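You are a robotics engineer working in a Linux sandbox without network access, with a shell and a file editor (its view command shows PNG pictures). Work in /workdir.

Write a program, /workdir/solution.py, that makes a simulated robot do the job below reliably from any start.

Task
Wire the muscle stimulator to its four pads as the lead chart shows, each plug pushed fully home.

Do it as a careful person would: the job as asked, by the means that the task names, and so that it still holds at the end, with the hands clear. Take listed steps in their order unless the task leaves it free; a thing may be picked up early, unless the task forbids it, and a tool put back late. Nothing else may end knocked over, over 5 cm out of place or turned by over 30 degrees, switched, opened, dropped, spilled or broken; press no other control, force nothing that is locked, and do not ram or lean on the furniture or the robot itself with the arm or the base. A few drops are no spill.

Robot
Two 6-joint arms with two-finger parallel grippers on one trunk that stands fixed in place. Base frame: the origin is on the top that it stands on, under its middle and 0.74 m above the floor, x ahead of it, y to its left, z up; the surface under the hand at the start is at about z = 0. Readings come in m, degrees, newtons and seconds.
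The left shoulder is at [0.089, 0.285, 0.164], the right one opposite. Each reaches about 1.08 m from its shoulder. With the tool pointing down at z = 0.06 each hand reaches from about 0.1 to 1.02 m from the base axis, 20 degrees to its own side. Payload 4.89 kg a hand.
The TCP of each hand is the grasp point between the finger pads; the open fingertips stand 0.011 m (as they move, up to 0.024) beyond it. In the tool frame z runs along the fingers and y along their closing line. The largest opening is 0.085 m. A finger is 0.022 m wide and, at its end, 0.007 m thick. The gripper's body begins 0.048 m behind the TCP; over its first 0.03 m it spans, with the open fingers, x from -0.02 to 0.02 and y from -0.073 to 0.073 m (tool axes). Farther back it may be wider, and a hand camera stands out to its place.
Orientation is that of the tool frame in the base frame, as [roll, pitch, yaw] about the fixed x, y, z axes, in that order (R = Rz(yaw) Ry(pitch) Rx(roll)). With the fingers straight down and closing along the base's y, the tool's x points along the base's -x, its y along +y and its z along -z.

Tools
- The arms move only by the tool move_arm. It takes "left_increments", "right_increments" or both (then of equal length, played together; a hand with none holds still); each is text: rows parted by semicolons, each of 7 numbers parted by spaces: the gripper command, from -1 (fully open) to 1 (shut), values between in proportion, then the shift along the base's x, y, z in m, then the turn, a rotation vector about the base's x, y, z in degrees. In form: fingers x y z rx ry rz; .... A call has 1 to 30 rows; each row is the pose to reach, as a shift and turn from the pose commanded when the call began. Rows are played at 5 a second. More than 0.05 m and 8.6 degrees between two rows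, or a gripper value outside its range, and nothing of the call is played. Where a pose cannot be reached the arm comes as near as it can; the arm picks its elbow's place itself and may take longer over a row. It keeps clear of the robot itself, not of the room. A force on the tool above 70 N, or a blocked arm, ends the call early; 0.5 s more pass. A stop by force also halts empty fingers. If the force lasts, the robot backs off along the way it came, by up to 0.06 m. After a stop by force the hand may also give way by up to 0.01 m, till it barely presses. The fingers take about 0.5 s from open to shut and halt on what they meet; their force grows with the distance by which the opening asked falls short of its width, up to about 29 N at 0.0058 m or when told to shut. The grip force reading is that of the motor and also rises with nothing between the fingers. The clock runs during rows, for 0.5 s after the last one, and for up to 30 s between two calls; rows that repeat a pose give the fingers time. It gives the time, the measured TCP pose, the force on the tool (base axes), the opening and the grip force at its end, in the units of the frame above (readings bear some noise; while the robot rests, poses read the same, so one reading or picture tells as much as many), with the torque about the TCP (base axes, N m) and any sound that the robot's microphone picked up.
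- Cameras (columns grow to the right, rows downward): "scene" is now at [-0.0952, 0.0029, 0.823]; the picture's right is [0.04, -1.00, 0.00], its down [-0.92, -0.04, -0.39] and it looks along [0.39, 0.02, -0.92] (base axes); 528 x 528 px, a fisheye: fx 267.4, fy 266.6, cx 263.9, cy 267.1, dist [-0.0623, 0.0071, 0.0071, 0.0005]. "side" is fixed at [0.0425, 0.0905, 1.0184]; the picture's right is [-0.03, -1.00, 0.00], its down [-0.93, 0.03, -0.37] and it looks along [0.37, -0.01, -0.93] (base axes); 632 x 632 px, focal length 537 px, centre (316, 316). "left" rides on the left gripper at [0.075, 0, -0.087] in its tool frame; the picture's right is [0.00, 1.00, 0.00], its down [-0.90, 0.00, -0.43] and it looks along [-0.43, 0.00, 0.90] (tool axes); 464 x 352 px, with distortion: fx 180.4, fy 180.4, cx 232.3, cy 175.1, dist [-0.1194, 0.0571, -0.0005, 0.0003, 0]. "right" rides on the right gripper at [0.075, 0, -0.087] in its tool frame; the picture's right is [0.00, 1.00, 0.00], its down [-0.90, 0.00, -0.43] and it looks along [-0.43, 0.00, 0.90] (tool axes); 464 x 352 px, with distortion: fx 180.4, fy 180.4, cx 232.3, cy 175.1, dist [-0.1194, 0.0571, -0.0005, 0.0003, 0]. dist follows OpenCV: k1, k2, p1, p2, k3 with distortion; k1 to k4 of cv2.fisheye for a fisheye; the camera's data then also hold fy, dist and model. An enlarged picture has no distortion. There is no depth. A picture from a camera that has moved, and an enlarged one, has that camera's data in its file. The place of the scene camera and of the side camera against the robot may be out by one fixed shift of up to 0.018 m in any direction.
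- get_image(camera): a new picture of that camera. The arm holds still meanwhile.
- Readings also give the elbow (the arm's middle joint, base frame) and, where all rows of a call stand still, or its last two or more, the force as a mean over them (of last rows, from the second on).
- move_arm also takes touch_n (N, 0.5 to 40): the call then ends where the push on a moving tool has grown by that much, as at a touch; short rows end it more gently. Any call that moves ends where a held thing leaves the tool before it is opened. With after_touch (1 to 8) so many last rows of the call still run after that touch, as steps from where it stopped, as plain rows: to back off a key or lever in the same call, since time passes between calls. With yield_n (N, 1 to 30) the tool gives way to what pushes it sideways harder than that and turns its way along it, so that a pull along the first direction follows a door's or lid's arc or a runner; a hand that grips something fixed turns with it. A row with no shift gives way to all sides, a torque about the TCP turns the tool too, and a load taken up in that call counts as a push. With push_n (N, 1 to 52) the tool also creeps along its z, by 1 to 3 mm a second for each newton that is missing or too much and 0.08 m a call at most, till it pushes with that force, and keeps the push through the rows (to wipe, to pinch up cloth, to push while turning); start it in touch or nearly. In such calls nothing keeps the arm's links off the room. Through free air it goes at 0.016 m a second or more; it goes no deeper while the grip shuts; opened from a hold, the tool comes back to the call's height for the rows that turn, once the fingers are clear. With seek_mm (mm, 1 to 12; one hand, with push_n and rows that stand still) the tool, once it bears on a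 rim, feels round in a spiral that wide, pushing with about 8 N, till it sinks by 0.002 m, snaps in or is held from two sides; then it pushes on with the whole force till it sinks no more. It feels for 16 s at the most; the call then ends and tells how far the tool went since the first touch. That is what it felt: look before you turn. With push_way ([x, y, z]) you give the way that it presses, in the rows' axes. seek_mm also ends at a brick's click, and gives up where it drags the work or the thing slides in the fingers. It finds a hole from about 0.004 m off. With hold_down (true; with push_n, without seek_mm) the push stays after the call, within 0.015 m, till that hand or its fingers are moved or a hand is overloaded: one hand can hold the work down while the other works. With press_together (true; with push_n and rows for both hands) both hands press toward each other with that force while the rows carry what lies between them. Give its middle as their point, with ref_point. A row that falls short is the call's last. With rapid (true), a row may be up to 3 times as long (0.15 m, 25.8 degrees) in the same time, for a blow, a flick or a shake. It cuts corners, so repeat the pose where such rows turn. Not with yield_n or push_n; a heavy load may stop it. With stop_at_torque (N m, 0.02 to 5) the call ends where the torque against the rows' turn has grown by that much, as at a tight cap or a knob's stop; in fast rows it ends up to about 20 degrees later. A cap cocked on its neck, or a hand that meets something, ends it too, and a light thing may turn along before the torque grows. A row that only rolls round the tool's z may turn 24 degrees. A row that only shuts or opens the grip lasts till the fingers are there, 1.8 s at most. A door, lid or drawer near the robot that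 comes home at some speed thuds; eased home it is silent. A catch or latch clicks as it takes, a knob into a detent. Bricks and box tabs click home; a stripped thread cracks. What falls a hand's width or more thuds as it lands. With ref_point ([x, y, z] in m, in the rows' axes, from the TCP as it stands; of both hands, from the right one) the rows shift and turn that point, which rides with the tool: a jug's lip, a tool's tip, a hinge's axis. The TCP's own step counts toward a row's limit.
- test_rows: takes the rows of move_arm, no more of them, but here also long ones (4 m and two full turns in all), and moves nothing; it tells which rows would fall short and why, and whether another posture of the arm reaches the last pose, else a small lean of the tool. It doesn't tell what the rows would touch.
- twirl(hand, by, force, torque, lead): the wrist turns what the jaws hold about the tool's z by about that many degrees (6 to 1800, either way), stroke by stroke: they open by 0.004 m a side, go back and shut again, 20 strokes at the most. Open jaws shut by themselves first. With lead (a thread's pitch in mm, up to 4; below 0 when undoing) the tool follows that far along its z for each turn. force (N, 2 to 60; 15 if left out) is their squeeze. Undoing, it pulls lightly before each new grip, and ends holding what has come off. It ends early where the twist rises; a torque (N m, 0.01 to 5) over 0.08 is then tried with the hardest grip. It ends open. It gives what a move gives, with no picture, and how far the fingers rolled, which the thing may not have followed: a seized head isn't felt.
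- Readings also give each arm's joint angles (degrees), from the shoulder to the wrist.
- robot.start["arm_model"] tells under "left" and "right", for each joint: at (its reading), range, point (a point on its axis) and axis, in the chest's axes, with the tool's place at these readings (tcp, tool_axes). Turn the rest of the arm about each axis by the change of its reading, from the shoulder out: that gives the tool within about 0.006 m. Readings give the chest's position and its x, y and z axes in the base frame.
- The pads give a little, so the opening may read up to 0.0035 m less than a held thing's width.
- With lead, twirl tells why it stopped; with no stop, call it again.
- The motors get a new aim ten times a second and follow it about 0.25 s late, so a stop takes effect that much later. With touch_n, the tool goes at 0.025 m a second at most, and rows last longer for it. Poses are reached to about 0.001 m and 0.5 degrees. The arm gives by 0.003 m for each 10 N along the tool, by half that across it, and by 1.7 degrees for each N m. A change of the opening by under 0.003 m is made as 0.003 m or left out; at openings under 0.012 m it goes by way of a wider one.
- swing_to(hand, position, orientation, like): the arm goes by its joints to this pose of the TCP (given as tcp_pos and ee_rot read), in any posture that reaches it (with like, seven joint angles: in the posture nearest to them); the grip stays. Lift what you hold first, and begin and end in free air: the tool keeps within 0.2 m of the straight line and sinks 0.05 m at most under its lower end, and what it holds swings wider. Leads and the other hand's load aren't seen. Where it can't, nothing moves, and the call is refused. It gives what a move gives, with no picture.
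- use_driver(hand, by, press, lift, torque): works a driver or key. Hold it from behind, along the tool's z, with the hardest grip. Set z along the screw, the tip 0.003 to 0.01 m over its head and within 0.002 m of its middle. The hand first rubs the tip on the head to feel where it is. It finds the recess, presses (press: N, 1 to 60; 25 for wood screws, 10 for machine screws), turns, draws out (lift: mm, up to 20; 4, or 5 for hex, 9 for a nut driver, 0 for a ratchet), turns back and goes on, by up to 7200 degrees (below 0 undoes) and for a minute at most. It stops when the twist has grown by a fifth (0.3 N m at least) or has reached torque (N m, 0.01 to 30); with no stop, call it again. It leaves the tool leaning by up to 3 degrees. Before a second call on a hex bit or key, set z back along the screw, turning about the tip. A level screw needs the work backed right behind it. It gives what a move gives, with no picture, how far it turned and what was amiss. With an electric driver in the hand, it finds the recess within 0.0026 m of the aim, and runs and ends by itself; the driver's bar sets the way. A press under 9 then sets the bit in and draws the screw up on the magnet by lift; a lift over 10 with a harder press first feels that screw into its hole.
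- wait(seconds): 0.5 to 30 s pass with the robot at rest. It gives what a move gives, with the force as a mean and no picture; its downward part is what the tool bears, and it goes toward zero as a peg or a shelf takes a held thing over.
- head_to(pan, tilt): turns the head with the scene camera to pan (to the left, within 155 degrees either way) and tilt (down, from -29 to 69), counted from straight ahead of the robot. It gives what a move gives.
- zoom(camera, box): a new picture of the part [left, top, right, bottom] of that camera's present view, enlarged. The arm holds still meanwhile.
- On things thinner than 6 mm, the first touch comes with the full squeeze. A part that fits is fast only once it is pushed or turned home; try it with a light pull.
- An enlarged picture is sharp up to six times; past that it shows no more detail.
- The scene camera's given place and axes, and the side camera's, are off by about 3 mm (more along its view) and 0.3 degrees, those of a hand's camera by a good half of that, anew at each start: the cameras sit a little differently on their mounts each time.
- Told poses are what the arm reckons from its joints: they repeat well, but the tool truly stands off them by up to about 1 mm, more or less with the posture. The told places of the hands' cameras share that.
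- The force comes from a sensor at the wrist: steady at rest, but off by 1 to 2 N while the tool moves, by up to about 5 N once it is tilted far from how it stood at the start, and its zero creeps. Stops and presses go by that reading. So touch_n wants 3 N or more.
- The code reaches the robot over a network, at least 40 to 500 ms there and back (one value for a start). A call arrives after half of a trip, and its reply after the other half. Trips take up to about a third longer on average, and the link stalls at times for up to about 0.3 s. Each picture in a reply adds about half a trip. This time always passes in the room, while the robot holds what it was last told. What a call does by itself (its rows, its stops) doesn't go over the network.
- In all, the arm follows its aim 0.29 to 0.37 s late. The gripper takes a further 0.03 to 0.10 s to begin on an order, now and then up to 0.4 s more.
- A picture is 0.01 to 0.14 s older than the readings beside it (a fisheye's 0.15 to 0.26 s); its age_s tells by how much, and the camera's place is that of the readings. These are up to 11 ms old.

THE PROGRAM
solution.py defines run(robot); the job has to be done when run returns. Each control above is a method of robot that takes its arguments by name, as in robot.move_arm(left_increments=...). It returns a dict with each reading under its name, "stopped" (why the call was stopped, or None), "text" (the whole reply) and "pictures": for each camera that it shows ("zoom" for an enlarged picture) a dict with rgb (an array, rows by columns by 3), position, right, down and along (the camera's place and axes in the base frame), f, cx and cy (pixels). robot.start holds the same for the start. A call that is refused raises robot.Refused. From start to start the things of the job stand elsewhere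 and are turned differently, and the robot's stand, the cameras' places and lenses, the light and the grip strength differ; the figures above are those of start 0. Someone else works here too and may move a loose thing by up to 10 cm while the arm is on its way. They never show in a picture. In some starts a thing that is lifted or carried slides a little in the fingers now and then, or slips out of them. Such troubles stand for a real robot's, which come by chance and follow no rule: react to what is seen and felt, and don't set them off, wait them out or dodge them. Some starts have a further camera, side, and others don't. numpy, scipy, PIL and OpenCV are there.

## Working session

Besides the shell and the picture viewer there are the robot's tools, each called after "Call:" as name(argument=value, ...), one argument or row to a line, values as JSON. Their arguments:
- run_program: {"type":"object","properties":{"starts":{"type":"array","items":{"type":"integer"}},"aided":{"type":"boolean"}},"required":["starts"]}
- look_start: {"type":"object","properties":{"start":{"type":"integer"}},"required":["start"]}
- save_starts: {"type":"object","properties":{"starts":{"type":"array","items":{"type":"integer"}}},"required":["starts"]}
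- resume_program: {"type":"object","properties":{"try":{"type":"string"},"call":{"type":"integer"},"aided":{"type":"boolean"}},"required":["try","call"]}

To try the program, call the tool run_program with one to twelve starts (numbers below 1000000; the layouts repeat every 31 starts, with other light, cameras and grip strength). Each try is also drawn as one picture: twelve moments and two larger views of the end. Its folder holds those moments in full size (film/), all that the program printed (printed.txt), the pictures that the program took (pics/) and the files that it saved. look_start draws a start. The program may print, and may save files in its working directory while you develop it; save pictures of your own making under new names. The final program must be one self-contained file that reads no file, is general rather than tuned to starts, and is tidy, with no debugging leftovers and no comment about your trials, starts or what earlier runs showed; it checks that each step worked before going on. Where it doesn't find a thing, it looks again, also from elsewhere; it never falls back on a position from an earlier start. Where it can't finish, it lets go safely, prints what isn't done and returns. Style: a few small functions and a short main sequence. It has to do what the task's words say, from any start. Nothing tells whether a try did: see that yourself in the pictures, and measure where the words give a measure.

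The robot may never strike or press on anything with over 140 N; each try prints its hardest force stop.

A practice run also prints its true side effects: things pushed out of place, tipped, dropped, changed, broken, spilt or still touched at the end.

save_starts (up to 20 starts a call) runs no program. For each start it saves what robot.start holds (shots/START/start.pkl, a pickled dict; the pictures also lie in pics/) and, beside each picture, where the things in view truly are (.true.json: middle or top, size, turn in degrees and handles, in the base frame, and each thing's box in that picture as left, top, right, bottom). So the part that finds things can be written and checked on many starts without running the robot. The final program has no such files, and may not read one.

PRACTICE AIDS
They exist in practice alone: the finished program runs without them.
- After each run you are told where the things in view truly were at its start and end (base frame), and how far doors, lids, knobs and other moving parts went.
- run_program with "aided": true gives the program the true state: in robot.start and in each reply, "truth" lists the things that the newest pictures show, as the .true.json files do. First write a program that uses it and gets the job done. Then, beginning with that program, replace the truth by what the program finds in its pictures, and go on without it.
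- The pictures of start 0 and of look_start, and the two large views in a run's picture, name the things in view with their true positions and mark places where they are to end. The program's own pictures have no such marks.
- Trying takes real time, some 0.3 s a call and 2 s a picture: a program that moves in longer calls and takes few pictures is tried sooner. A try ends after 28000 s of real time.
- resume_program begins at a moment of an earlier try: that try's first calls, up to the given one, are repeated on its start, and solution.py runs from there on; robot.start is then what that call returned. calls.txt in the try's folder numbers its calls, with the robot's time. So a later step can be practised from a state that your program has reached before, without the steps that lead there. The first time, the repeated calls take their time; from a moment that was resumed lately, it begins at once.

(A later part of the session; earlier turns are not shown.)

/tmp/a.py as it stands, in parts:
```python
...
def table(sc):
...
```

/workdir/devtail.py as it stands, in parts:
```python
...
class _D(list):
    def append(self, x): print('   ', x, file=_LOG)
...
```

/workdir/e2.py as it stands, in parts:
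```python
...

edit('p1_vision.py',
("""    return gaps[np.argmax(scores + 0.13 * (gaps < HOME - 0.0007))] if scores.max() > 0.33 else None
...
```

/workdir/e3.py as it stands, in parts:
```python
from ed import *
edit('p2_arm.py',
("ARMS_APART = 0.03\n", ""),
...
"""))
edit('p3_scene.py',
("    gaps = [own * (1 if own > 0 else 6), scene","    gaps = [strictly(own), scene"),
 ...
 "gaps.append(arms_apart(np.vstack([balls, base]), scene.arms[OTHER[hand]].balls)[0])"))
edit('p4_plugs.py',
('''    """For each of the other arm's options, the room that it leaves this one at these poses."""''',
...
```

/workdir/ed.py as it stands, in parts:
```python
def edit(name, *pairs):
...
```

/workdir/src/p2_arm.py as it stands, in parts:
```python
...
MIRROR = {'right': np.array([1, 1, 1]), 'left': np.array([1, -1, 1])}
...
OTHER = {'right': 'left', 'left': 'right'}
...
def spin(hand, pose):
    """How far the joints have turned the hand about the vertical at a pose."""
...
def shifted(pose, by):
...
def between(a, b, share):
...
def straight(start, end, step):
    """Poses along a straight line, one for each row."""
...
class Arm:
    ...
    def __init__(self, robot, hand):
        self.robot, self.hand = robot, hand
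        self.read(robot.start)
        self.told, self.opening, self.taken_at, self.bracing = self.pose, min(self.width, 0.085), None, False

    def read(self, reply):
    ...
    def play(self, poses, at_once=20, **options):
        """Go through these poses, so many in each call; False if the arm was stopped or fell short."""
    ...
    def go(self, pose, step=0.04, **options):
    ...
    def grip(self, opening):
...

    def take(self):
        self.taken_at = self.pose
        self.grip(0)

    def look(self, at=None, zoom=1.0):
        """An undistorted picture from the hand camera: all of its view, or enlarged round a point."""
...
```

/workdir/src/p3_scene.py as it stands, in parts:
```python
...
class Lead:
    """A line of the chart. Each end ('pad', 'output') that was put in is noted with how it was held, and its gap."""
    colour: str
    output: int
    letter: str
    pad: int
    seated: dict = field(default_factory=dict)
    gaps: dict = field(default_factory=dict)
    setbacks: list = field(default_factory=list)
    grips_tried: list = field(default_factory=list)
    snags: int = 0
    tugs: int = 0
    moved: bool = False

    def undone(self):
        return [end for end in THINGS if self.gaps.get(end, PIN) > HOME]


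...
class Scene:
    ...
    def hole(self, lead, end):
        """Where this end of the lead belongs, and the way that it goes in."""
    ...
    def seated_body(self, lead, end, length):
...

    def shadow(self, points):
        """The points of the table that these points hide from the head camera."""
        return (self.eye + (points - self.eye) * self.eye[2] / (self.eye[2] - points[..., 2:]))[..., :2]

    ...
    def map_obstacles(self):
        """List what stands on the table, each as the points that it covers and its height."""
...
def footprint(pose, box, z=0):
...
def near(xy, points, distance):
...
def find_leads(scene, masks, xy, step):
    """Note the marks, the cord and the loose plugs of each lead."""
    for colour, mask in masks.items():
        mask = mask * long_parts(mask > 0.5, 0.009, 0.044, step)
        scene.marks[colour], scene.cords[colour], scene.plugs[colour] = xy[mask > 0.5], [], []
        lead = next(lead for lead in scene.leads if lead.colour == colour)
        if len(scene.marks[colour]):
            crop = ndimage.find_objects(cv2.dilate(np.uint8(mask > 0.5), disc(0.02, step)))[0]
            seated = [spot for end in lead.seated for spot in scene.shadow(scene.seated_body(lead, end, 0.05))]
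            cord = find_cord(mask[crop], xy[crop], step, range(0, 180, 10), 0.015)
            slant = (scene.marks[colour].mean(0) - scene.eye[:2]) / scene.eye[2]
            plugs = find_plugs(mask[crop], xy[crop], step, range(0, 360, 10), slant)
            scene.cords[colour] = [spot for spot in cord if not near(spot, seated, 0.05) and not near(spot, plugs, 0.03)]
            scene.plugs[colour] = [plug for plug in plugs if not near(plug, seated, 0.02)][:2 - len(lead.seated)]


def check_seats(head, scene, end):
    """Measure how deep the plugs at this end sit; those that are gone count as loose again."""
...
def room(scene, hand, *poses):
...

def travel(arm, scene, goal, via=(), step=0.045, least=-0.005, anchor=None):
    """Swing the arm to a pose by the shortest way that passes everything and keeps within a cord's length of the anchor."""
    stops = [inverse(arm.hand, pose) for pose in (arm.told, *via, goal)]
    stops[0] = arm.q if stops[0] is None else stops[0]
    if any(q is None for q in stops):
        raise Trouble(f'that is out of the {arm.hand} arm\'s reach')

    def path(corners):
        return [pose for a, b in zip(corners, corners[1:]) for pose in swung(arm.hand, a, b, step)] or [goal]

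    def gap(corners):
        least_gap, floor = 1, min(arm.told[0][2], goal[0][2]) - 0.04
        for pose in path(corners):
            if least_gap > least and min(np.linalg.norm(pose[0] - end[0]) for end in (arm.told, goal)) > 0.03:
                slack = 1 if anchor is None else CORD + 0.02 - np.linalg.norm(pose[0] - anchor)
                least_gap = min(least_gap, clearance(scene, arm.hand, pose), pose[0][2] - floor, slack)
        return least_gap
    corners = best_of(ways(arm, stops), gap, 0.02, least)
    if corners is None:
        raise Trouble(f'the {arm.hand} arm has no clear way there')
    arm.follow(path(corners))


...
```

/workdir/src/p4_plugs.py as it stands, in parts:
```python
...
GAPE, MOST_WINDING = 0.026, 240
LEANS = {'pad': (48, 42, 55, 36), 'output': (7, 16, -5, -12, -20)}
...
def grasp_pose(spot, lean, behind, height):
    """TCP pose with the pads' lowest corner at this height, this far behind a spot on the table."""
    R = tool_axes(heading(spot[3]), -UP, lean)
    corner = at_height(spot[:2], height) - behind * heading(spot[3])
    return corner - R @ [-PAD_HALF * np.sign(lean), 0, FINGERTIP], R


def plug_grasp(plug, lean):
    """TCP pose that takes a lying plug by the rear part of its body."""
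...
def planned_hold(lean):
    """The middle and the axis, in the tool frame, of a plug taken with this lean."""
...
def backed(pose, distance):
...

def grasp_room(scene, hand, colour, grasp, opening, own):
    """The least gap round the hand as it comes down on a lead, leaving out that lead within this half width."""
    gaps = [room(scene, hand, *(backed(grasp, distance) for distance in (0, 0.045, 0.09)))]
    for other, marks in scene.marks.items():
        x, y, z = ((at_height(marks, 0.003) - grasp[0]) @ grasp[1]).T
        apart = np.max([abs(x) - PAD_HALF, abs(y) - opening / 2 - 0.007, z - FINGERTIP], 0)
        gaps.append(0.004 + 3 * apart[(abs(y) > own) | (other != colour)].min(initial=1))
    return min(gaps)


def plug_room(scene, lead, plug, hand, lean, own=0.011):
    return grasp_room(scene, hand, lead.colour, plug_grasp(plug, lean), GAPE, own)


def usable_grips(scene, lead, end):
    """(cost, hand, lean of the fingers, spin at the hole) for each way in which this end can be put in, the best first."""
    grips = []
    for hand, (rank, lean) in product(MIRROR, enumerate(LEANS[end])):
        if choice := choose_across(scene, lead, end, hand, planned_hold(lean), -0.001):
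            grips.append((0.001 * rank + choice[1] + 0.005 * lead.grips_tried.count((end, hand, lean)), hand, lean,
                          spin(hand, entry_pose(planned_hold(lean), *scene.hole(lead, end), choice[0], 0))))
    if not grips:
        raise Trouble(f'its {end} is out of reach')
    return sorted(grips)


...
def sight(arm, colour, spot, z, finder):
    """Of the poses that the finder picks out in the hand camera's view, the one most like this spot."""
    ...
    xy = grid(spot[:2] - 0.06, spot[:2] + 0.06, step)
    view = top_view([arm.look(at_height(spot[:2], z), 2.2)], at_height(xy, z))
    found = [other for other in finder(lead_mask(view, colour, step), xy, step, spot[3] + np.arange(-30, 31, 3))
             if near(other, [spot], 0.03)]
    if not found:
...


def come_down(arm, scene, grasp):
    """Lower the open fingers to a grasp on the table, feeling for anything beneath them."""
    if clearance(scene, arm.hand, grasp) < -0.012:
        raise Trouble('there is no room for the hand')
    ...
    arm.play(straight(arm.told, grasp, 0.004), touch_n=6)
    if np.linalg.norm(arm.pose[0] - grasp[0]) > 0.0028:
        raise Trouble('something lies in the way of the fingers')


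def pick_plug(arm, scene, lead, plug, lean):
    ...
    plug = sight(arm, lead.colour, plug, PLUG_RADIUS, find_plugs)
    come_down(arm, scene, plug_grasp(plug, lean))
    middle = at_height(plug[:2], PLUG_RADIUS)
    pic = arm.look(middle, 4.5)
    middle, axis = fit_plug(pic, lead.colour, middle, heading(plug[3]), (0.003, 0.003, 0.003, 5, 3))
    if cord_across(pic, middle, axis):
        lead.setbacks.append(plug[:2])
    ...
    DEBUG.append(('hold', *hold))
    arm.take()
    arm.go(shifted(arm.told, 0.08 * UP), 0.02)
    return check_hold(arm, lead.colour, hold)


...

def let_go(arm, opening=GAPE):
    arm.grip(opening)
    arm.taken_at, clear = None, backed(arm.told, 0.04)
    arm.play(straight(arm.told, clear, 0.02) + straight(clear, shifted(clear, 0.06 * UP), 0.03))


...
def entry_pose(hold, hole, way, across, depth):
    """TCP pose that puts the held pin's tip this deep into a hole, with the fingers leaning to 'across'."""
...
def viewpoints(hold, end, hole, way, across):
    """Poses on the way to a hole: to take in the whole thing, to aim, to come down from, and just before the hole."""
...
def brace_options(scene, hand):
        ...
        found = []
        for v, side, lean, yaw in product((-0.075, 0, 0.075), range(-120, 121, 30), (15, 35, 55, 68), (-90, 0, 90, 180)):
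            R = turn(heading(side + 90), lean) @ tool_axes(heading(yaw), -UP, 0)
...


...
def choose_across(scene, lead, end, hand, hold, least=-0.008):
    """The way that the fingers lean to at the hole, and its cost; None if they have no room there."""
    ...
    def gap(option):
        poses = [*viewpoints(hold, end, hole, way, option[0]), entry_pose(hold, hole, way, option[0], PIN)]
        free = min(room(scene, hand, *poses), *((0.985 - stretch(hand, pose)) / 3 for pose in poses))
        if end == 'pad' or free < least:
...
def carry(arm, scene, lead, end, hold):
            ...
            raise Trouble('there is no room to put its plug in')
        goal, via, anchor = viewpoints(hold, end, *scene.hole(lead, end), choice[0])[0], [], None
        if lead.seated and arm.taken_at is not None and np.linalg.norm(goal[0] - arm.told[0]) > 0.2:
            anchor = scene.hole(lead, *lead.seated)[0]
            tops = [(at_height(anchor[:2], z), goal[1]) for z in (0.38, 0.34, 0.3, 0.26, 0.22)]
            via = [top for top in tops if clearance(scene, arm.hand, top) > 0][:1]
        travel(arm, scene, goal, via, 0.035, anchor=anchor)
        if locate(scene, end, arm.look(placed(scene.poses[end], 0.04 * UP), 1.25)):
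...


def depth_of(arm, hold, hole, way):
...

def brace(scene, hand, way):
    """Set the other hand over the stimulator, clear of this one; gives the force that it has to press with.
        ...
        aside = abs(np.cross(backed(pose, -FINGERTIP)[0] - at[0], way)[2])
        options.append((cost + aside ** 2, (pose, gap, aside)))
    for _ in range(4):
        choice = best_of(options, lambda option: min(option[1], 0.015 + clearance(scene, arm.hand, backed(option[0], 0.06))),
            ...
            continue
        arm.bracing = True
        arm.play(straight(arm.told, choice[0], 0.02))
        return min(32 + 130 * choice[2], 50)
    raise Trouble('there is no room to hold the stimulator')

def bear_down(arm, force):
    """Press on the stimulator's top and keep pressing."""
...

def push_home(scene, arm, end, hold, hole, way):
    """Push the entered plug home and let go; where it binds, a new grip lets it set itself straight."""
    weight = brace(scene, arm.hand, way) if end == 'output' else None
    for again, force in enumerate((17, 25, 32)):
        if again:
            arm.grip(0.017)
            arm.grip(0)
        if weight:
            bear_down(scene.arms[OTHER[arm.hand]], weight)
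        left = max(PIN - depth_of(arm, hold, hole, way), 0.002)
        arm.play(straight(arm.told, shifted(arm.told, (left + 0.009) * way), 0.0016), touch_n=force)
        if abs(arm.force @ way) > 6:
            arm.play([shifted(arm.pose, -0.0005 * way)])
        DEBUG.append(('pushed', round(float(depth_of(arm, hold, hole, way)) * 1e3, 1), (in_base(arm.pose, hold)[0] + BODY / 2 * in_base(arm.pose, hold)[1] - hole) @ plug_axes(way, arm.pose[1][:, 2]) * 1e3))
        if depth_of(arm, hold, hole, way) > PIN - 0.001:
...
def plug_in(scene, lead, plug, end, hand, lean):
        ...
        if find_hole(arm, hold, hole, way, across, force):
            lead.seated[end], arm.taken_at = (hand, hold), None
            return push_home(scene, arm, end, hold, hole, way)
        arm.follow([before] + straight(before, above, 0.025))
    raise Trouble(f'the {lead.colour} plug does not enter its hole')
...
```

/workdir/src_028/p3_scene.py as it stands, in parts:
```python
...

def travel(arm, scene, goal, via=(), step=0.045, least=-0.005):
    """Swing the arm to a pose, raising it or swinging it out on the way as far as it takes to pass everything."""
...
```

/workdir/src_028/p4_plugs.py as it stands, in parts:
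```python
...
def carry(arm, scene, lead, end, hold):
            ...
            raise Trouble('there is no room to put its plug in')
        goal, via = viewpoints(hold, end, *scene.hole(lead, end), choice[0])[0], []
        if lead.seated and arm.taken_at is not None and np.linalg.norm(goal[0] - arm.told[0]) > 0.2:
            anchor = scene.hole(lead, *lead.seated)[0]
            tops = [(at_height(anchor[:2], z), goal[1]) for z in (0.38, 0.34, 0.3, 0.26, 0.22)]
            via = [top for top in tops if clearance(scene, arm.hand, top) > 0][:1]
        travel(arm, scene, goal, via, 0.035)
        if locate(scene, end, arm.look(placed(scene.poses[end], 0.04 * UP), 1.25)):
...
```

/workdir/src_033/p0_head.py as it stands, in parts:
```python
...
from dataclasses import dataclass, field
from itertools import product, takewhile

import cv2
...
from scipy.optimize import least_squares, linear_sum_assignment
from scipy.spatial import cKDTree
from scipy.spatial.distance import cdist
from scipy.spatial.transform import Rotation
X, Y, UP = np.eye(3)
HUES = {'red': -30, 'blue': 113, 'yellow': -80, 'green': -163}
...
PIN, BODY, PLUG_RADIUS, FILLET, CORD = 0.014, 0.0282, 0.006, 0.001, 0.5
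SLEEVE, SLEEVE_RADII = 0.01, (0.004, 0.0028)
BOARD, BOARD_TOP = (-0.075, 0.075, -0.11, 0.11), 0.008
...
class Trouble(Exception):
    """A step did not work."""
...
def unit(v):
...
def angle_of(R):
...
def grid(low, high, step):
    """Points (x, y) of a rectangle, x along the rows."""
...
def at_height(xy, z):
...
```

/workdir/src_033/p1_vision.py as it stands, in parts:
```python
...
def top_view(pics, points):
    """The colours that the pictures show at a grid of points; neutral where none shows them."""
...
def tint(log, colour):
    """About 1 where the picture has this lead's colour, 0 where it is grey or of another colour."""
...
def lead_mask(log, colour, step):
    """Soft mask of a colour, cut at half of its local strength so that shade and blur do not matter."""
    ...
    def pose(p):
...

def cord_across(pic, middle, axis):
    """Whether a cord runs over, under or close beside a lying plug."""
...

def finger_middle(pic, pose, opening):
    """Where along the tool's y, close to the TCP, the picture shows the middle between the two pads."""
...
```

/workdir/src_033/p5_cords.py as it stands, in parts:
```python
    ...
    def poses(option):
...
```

```bash
cd /workdir && cat > e4.py <<'E'
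from ed import *
edit('p0_head.py',
("from itertools import product, takewhile\n","from itertools import islice, product\n"),
("from scipy.spatial import cKDTree\n","from scipy.sparse.csgraph import dijkstra\nfrom scipy.spatial import cKDTree\n"))
between('p1_vision.py','def cord_across(','def finger_middle(','''def cord_beside(pic, middle, axis, colours, sides):
    """Whether a cord of one of these colours runs beside a lying lead, between these distances from it."""
    step = 0.0003
    u, v = np.moveaxis(grid((-0.02, -sides[1]), (0.02, sides[1]), step), -1, 0)
    view = top_view([pic], middle + u[..., None] * unit(axis * [1, 1, 0]) + v[..., None] * unit(np.cross(UP, axis)))
    return ((np.max([tint(view, colour) for colour in colours], 0) > 0.4) & (abs(v) >= sides[0])).sum() * step ** 2 > 1.2e-5


''')
edit('p2_arm.py',
("""        self.told, self.opening, self.taken_at, self.bracing = self.pose, min(self.width, 0.085), None, False
""","""        self.told, self.opening, self.bracing = self.pose, min(self.width, 0.085), False
        self.taken_at, self.anchor = None, None
"""),
("""    def take(self):
        self.taken_at = self.pose
""","""    def take(self, anchor):
        \"\"\"Shut the fingers on a lead whose other end is plugged in at this anchor, if any.\"\"\"
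        self.taken_at, self.anchor = self.pose, anchor
"""))
edit('p3_scene.py',
("""    grips_tried: list = field(default_factory=list)
""","""    grips_tried: list = field(default_factory=list)
    braces_tried: list = field(default_factory=list)
"""),
("""    def shadow(self, points):""","""    def anchor(self, lead):
        \"\"\"Where the cord leaves the seated plug of a half-wired lead; None for any other lead.\"\"\"
        return self.seated_body(lead, *lead.seated, BODY + SLEEVE)[-1] if len(lead.seated) == 1 else None

    def shadow(self, points):"""),
("""            scene.plugs[colour] = [plug for plug in plugs if not near(plug, seated, 0.02)][:2 - len(lead.seated)]
""","""            scene.plugs[colour] = [plug for plug in plugs if not near(plug, seated, 0.02)][:2 - len(lead.seated)]
            for spot in scene.cords[colour] + scene.plugs[colour]:
                spot[2] = BOARD_TOP * near(spot, board, 0.004)
"""),
('''    """Note the marks, the cord and the loose plugs of each lead."""
''','''    """Note the marks, the cord and the loose plugs of each lead, each spot with the height of what it lies on."""
    board = scene.shadow(footprint(scene.poses['pad'], BOARD, BOARD_TOP))
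'''),
("def travel(arm, scene, goal, via=(), step=0.045, least=-0.005, anchor=None):","def travel(arm, scene, goal, via=(), step=0.045, least=-0.005):"),
("and keeps within a cord's length of the anchor.","and leaves a held lead's cord slack."),
("slack = 1 if anchor is None else CORD + 0.02 - np.linalg.norm(pose[0] - anchor)","slack = 1 if arm.anchor is None else CORD - np.linalg.norm(pose[0] - arm.anchor)"),
)
edit('p4_plugs.py',
("""    \"\"\"TCP pose with the pads' lowest corner at this height, this far behind a spot on the table.\"\"\"""",
 """    \"\"\"TCP pose with the pads' lowest corner this far behind and above a spot.\"\"\""""),
("corner = at_height(spot[:2], height) - behind","corner = spot[:3] + height * UP - behind"),
("""def grasp_room(scene, hand, colour, grasp, opening, own):
    \"\"\"The least gap round the hand as it comes down on a lead, leaving out that lead within this half width.\"\"\"
    gaps = [room(scene, hand, *(backed(grasp, distance) for distance in (0, 0.045, 0.09)))]
    for other, marks in scene.marks.items():
        x, y, z = ((at_height(marks, 0.003) - grasp[0]) @ grasp[1]).T
""","""def grasp_room(scene, hand, colour, spot, grasp, opening, own):
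    \"\"\"The least gap round the hand as it comes down on a lead's spot, leaving out that lead within this half width.\"\"\"
    gaps = [room(scene, hand, shifted(grasp, spot[2] * UP), backed(grasp, 0.045), backed(grasp, 0.09))]
    for other, marks in scene.marks.items():
        x, y, z = ((at_height(marks, spot[2] + 0.003) - grasp[0]) @ grasp[1]).T
"""),
("""    return grasp_room(scene, hand, lead.colour, plug_grasp(plug, lean), GAPE, own)
""","""    \"\"\"The room for taking a plug, also if it should prove to lie a little askew.\"\"\"
    askew = [plug_grasp(plug + [0, 0, plug[2], twist], lean) for twist in (-12, 12)]
    return min(grasp_room(scene, hand, lead.colour, plug, plug_grasp(plug, lean), GAPE, own), 0.012 + room(scene, hand, *askew))
"""),
("""    grips = []
    for hand, (rank, lean) in product(MIRROR, enumerate(LEANS[end])):
        if choice := choose_across(scene, lead, end, hand, planned_hold(lean), -0.001):
            grips.append((0.001 * rank + choice[1] + 0.005 * lead.grips_tried.count((end, hand, lean)), hand, lean,
                          spin(hand, entry_pose(planned_hold(lean), *scene.hole(lead, end), choice[0], 0))))
    if not grips:
        raise Trouble(f'its {end} is out of reach')
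    return sorted(grips)
""","""    for least in (-0.001, -0.007):
        grips = [(0.001 * rank + choice[1] + 0.005 * lead.grips_tried.count((end, hand, lean)), hand, lean,
                  spin(hand, entry_pose(planned_hold(lean), *scene.hole(lead, end), choice[0], 0)))
                 for hand, (rank, lean) in product(MIRROR, enumerate(LEANS[end]))
                 if (choice := choose_across(scene, lead, end, hand, planned_hold(lean), least))]
        if grips:
            return sorted(grips)
    raise Trouble(f'its {end} is out of reach')
"""),
("""    view = top_view([arm.look(at_height(spot[:2], z), 2.2)], at_height(xy, z))
    found = [other for other in finder(lead_mask(view, colour, step), xy, step, spot[3] + np.arange(-30, 31, 3))
""","""    view = top_view([arm.look(spot[:3] + z * UP, 2.2)], at_height(xy, spot[2] + z))
    found = [other + [0, 0, spot[2], 0]
             for other in finder(lead_mask(view, colour, step), xy, step, spot[3] + np.arange(-45, 46, 3))
"""),
("""def come_down(arm, scene, grasp):
    \"\"\"Lower the open fingers to a grasp on the table, feeling for anything beneath them.\"\"\"
""","""def come_down(arm, scene, grasp, leeway):
    \"\"\"Lower the open fingers to a grasp; whatever lies beneath them may stop them short by this leeway.\"\"\"
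"""),
("if np.linalg.norm(arm.pose[0] - grasp[0]) > 0.0028:","if np.linalg.norm(arm.pose[0] - grasp[0]) > leeway:"),
("""    come_down(arm, scene, plug_grasp(plug, lean))
    middle = at_height(plug[:2], PLUG_RADIUS)
""","""    come_down(arm, scene, plug_grasp(plug, lean), 0.0028)
    middle = plug[:3] + PLUG_RADIUS * UP
"""),
("if cord_across(pic, middle, axis):","if cord_beside(pic, middle - 0.002 * UP, axis, HUES, (0.008, 0.0125)):"),
("    arm.take()\n    arm.go(shifted(arm.told, 0.08 * UP), 0.02)","    arm.take(scene.anchor(lead))\n    arm.go(shifted(arm.told, 0.08 * UP), 0.02)"),
("""def let_go(arm, opening=GAPE):
    arm.grip(opening)
    arm.taken_at, clear = None, backed(arm.told, 0.04)
    arm.play(straight(arm.told, clear, 0.02) + straight(clear, shifted(clear, 0.06 * UP), 0.03))
""","""def leaving(pose):
    \"\"\"Two poses that take the open fingers off a lead: backward, then upward.\"\"\"
    return backed(pose, 0.05), shifted(backed(pose, 0.05), 0.07 * UP)


def let_go(arm, opening=GAPE):
    arm.grip(opening)
    arm.taken_at = arm.anchor = None
    clear, above = leaving(arm.told)
    arm.play(straight(arm.told, clear, 0.02) + straight(clear, above, 0.03))
"""),
("product((-0.075, 0, 0.075), range(-120, 121, 30), (15, 35, 55, 68), (-90, 0, 90, 180))","product((-0.083, 0, 0.083), range(-120, 121, 20), (15, 35, 55, 68), (-90, 0, 90, 180))"),
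("""        free = min(room(scene, hand, *poses), *((0.985""","""        free = min(room(scene, hand, *poses, *leaving(poses[-1]) * (end == 'pad')), *((0.985"""),
("""        goal, via, anchor = viewpoints(hold, end, *scene.hole(lead, end), choice[0])[0], [], None
        if lead.seated and arm.taken_at is not None and np.linalg.norm(goal[0] - arm.told[0]) > 0.2:
            anchor = scene.hole(lead, *lead.seated)[0]
            tops = [(at_height(anchor[:2], z), goal[1]) for z""","""        goal, via = viewpoints(hold, end, *scene.hole(lead, end), choice[0])[0], []
        if arm.anchor is not None and np.linalg.norm(goal[0] - arm.told[0]) > 0.2:
            tops = [(at_height(arm.anchor[:2], z), goal[1]) for z"""),
("travel(arm, scene, goal, via, 0.035, anchor=anchor)","travel(arm, scene, goal, via, 0.035)"),
("def brace(scene, hand, way):","def brace(scene, lead, hand, way):"),
("""        options.append((cost + aside ** 2, (pose, gap, aside)))
""","""        tried = sum(angle_of(pose[1] @ R.T) < 35 for R in lead.braces_tried)
        options.append((cost + aside ** 2 + 0.01 * tried, (pose, gap, aside)))
"""),
("""        arm.bracing = True
        arm.play(straight(arm.told, choice[0], 0.02))
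""","""        arm.bracing = True
        lead.braces_tried.append(choice[0][1])
        arm.play(straight(arm.told, choice[0], 0.02))
"""),
("""def push_home(scene, arm, end, hold, hole, way):
    \"\"\"Push the entered plug home and let go; where it binds, a new grip lets it set itself straight.\"\"\"
    weight = brace(scene, arm.hand, way) if end == 'output' else None
    for again, force in enumerate((17, 25, 32)):
        if again:
            arm.grip(0.017)
            arm.grip(0)
        if weight:
            bear_down(scene.arms[OTHER[arm.hand]], weight)
        left = max(PIN - depth_of(arm, hold, hole, way), 0.002)
        arm.play(straight(arm.told, shifted(arm.told, (left + 0.009) * way), 0.0016), touch_n=force)
        if abs(arm.force @ way) > 6:
            arm.play([shifted(arm.pose, -0.0005 * way)])
""","""def push(arm, hold, hole, way, force):
    left = max(PIN - depth_of(arm, hold, hole, way), 0.002)
    arm.play(straight(arm.told, shifted(arm.told, (left + 0.009) * way), 0.0016), touch_n=force)
    if abs(arm.force @ way) > 6:
        arm.play([shifted(arm.pose, -0.0005 * way)])


def push_home(scene, lead, arm, end, hold, hole, way):
    \"\"\"Push the entered plug home and let go; where it binds, a new grip lets it set itself straight.\"\"\"
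    weight = brace(scene, lead, arm.hand, way) if end == 'output' else None
    for again, force in enumerate((17, 25, 32)):
        if again:
            arm.grip(0.017)
            arm.grip(0)
        if weight:
            bear_down(scene.arms[OTHER[arm.hand]], weight)
        push(arm, hold, hole, way, force)
"""),
("""            lead.seated[end], arm.taken_at = (hand, hold), None
            return push_home(scene, arm, end, hold, hole, way)
""","""            lead.seated[end], arm.taken_at, arm.anchor = (hand, hold), None, None
            scene.map_obstacles()
            return push_home(scene, lead, arm, end, hold, hole, way)
"""),
("    push_home(scene, arm, end, hold, hole, way)","    push_home(scene, lead, arm, end, hold, hole, way)"),
)
E
python e4.py; grep -n "find_hole" -A12 src/p4_plugs.py | head -30; grep -h "'peck'" -B1 runs/03[03]*/log.txt | grep -A1 "find_hole" | grep -v "^--" | paste - - | grep -E "\), (3|4|5|6)\.[0-9]," | sed -E "s/find_hole<plug_in//; s/\(array.*//; s/; the.*\t/ /; s/w 0.01.. ..\..//" | cut -c1-150 | head -70
```

```text
369:def find_hole(arm, hold, hole, way, across, force):
370-    """Try the pin lightly at and round the aim; True once it enters."""
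371-    for miss in MISSES:
372-        aim = hole + plug_axes(way, across)[:, 1:] @ miss / 1000
373-        arm.follow([entry_pose(hold, aim, way, across, -0.0025)])
374-        arm.play(straight(arm.told, entry_pose(hold, aim, way, across, 0.007), 0.001), touch_n=force)
375-        DEBUG.append(('peck', miss, round(float(depth_of(arm, hold, hole, way)) * 1e3, 1), hold))
376-        if depth_of(arm, hold, hole, way) > 0.0027:
377-            return True
378-        arm.follow([entry_pose(hold, aim, way, across, -0.005)])
379-    return False
380-
381-
--
419:        if find_hole(arm, hold, hole, way, across, force):
420-            lead.seated[end], arm.taken_at, arm.anchor = (hand, hold), None, None
421-            scene.map_obstacles()
422-            return push_home(scene, lead, arm, end, hold, hole, way)
423-        arm.follow([before] + straight(before, above, 0.025))
424-    raise Trouble(f'the {lead.colour} plug does not enter its hole')
425-
426-
427-def push_again(scene, lead, end):
428-    """Take hold of a plug that stands out of its hole, and push it home."""
429-    hand, hold = lead.seated[end]
430-    arm = scene.arms[hand]
431-    arm.opening = GAPE
87 t207 <take_step l [0.2636 0.3503 0.0525] [-140, -11, -3] F [1.7, 0.7, -1.3]    row 10 (left hand): TOUCH     ('peck', (0, 0), 5.3, 
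152 t348 <take_step l [0.2931 0.2283 0.0662] [180, 44, -135] F [-1.6, 1.0, 0.8]    row 10 (left hand): TOUCH     ('peck', (0, 0), 4.9, 
277 t546 <take_step r [0.2237 0.2212 0.0635] [-180, 49, -120] F [1.3, -0.5, 5.0]    	    ('peck', (0, 0), 4.9, 
369 t752 <take_step l [0.2608 0.4079 0.0555] [170, 11, 6] F [-1.6, 1.0, 0.8]    row 10 (left hand): TOUCH     ('peck', (0, 0), 3.0, 
430 t856 <take_step l [0.2605 0.4079 0.0568] [169, 19, 4] F [-4.9, -0.6, 1.7]   ['hardest press of base, trunk or arm so far: 71 N'] 	    ('peck', (0,
529 t1069 <take_step l [0.2523 0.1525 0.0665] [180, 33, 15] F [1.1, 2.1, 2.6]   ['hardest press of base, trunk or arm so far: 71 N'] row 10 (left hand
559 t1116 <take_step r [0.3254 0.1395 0.0639] [-180, 44, -45] F [2.2, -0.8, 6.7]   ['hardest press of base, trunk or arm so far: 71 N'] 	    ('peck', 
590 t1178 <take_step l [0.2596 0.4488 0.0559] [180, 12, 7] F [3.3, 1.7, -0.3]   ['hardest press of base, trunk or arm so far: 71 N'] row 10 (left hand
62 t131 <take_step r [0.2928 0.133  0.0532] [-155, 5, -4] F [1.0, 0.1, -0.9]    row 10 (right hand): TOUCH     ('peck', (0, 1.6), 5.1, 
105 t221 <take_step r [0.1996 0.096  0.0616] [180, 43, -90] F [-2.2, 1.4, 5.6]    	    ('peck', (0, 0), 4.9, 
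133 t275 <take_step r [0.1344 0.0734 0.0606] [-180, 50, -75] F [-2.2, 2.4, 2.2]    row 10 (right hand): TOUCH     ('peck', (0, 0), 5.1, 
180 t367 <take_step l [0.3057 0.2662 0.0532] [-160, -5, -8] F [2.7, -1.1, -0.7]    row 10 (left hand): TOUCH     ('peck', (0, 3.2), 5.3, 
242 t502 <take_step r [0.2267 0.013  0.0629] [180, 36, -90] F [-2.2, 0.8, 1.4]    row 10 (right hand): TOUCH     ('peck', (0, 0), 4.9, 
276 t564 <take_step r [0.3029 0.2306 0.0571] [-180, -5, -7] F [-2.3, -0.7, 0.0]    row 10 (right hand): TOUCH     ('peck', (0, -1.6), 3.7, 
339 t720 <take_step l [0.2952 0.1868 0.0552] [180, -7, -7] F [2.8, -0.5, -1.1]    row 10 (left hand): TOUCH     ('peck', (0, 0), 4.7, 
375 t797 <take_step r [ 0.171  -0.0075  0.0616] [180, 49, -45] F [-1.6, 1.6, 3.7]    row 10 (right hand): TOUCH     ('peck', (0, 0), 4.9, 
61 t117 <take_step r [0.1901 0.179  0.0614] [-180, 45, -105] F [-0.5, -1.1, 3.1] w 0.012 29.6   row 10 (right hand): TOUCH     ('peck', (0, -1.6), 4.7
119 t225 <take_step l [0.2586 0.4689 0.053 ] [145, 10, -2] F [4.0, 1.0, -0.8]    row 9 (left hand): TOUCH     ('peck', (0, 1.6), 4.5, 
182 t349 <take_step l [0.2821 0.1338 0.0632] [-180, 44, 75] F [2.5, 1.4, 4.9]    	    ('peck', (0, 0), 4.9, 
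214 t406 <take_step l [0.2627 0.4148 0.0554] [-180, 11, 4] F [2.7, -0.1, -1.2] w 0.012 30.4   row 10 (left hand): TOUCH     ('peck', (0, 1.6), 4.2, 
251 t487 <take_step l [0.2667 0.3584 0.0499] [-135, -4, -2] F [1.3, 0.0, -1.2] w 0.012 29.5   row 10 (left hand): TOUCH     ('peck', (0, 0), 5.1, 
323 t636 <take_step l [0.1838 0.1086 0.0626] [-180, 43, -180] F [1.5, 1.9, -4.2] w 0.012 29.7   row 10 (left hand): TOUCH     ('peck', (0, 0), 5.9, 
372 t737 <take_step l [0.267  0.3179 0.0535] [-150, -5, 0] F [1.8, 0.2, -1.2] w 0.012 30.0   row 10 (left hand): TOUCH     ('peck', (0, 0), 4.7, 
448 t885 <take_step l [0.2788 0.1881 0.0619] [-180, 43, -60] F [-0.4, -1.6, -2.3] w 0.012 29.3   row 10 (left hand): TOUCH     ('peck', (0, 0), 5.5, 
77 t170 <take_step r [0.2683 0.2848 0.0678] [-180, 45, -120] F [-0.2, -0.4, 5.3] w 0.012 36.6   	    ('peck', (0, 0), 4.3, 
124 t264 <take_step r [0.2268 0.4207 0.0542] [-154, 18, 4] F [2.5, -0.1, 0.2]    row 10 (right hand): TOUCH     ('peck', (0, 0), 5.4, 
174 t369 <take_step l [0.1938 0.2808 0.0645] [-180, 44, -120] F [-0.5, -1.4, -4.1] w 0.012 37.2   row 10 (left hand): TOUCH     ('peck', (0, 0), 6.1, 
210 t430 <take_step l [0.2414 0.5708 0.0553] [154, -14, 3] F [5.0, 1.7, 2.0] w 0.012 37.0   row 10 (left hand): TOUCH     ('peck', (0, -1.6), 5.7, 
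264 t536 <take_step l [0.288  0.2316 0.0648] [-180, 44, 75] F [2.6, 1.9, 6.0] w 0.012 37.1   row 10 (left hand): TOUCH     ('peck', (0, -3.2), 4.6, 
294 t589 <take_step l [0.2432 0.5304 0.0534] [150, -6, -2] F [5.3, 2.4, 1.4]    row 10 (left hand): TOUCH     ('peck', (0, 0), 4.5, 
473 t1007 <take_step l [0.2435 0.4782 0.0569] [164, 11, -9] F [-2.0, 2.1, 2.4] w 0.012 37.2   	    ('peck', (1.5, 0), 6.5, 
609 t1300 <take_step l [0.2397 0.4788 0.0564] [175, 11, -8] F [2.4, -0.3, -0.7]    row 9 (left hand): TOUCH     ('peck', (0, 0), 3.4, 
665 t1433 <take_step l [0.1982 0.19   0.0654] [180, 50, -120] F [-0.5, -1.0, -0.2] w 0.012 37.0   row 10 (left hand): TOUCH     ('peck', (0, 0), 4.8, 
88 t210 <take_step l [0.2656 0.355  0.053 ] [-145, -6, 1] F [1.4, 1.2, -2.1]    row 10 (left hand): TOUCH     ('peck', (0, 0), 5.1, 
263 t562 <take_step r [0.2239 0.2223 0.0644] [180, 44, -120] F [1.1, 3.2, 4.9]    	    ('peck', (0, 0), 4.7, 
368 t808 <take_step r [0.326  0.1383 0.0643] [-180, 45, -45] F [0.3, 2.1, 5.8]    	    ('peck', (0, 0), 5.5, 
420 t911 <take_step l [0.2546 0.4523 0.0566] [-180, 19, 5] F [3.6, 0.2, -0.7] w 0.011 40.7   row 10 (left hand): TOUCH     ('peck', (0, 0), 4.7, 
111 t243 <take_step r [0.2112 0.2363 0.0633] [180, 44, -105] F [0.2, -0.9, 5.3]    	    ('peck', (0, 0), 4.4, 
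181 t397 <take_step r [0.2699 0.1588 0.0627] [180, 45, -165] F [1.0, 1.3, 1.9]    row 10 (right hand): TOUCH     ('peck', (0, -1.6), 3.9, 
279 t603 <take_step r [0.2952 0.2361 0.0626] [180, 44, -75] F [-0.4, -3.3, 7.0]    	    ('peck', (0, 0), 4.6, 
305 t658 <take_step r [0.2373 0.3673 0.0558] [-165, 6, 9] F [-2.0, 0.2, 0.2]    row 10 (right hand): TOUCH     ('peck', (0, 0), 4.3, 
366 t816 <take_step l [0.1969 0.1597 0.0619] [180, 43, -165] F [-1.6, 0.1, 1.7]    row 10 (left hand): TOUCH     ('peck', (0, 0), 5.3, 
76 t169 <take_step l [0.289  0.3248 0.0456] [-137, -19, -6] F [2.9, 2.3, -1.7]    row 10 (left hand): TOUCH     ('peck', (0, 0), 5.0, 
111 t232 <take_step l [0.2305 0.2767 0.0731] [180, 25, 45] F [-0.2, -0.2, 0.7]    row 10 (left hand): TOUCH     ('peck', (0, 0), 3.9, 
152 t309 <take_step r [0.1455 0.2481 0.0624] [180, 56, -90] F [-0.6, 2.7, -2.1]    row 10 (right hand): TOUCH     ('peck', (0, 0), 4.6, 
186 t364 <take_step r [0.2734 0.4472 0.0483] [-130, -3, 6] F [-2.7, 6.1, -3.7]    row 10 (right hand): TOUCH     ('peck', (0, -1.6), 3.6, 
240 t474 <take_step l [0.223  0.1929 0.0655] [-180, 45, 60] F [0.1, -0.7, -2.1]    row 10 (left hand): TOUCH     ('peck', (0, 0), 5.5, 
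281 t545 <take_step r [0.2808 0.4097 0.0524] [-150, -5, 8] F [1.2, 3.9, -2.6]    row 10 (right hand): TOUCH     ('peck', (0, 0), 5.5, 
338 t658 <take_step r [0.1333 0.159  0.0647] [-180, 50, -105] F [-0.9, 0.1, -3.3]    row 9 (right hand): TOUCH     ('peck', (0, 0), 3.5, 
366 t706 <take_step r [0.2884 0.3694 0.0545] [-160, -5, 9] F [1.9, 1.9, -2.6]    row 10 (right hand): TOUCH     ('peck', (0, 0), 5.7, 
79 t192 <take_step r [0.277  0.134  0.0541] [-155, 5, 8] F [2.8, 0.1, -0.6]    row 10 (right hand): TOUCH     ('peck', (0, 0), 5.4, 
130 t292 <take_step l [0.2912 0.0233 0.063 ] [-180, 56, 135] F [-0.4, -1.4, 1.7]    row 10 (left hand): TOUCH     ('peck', (0, -1.6), 4.9, 
```

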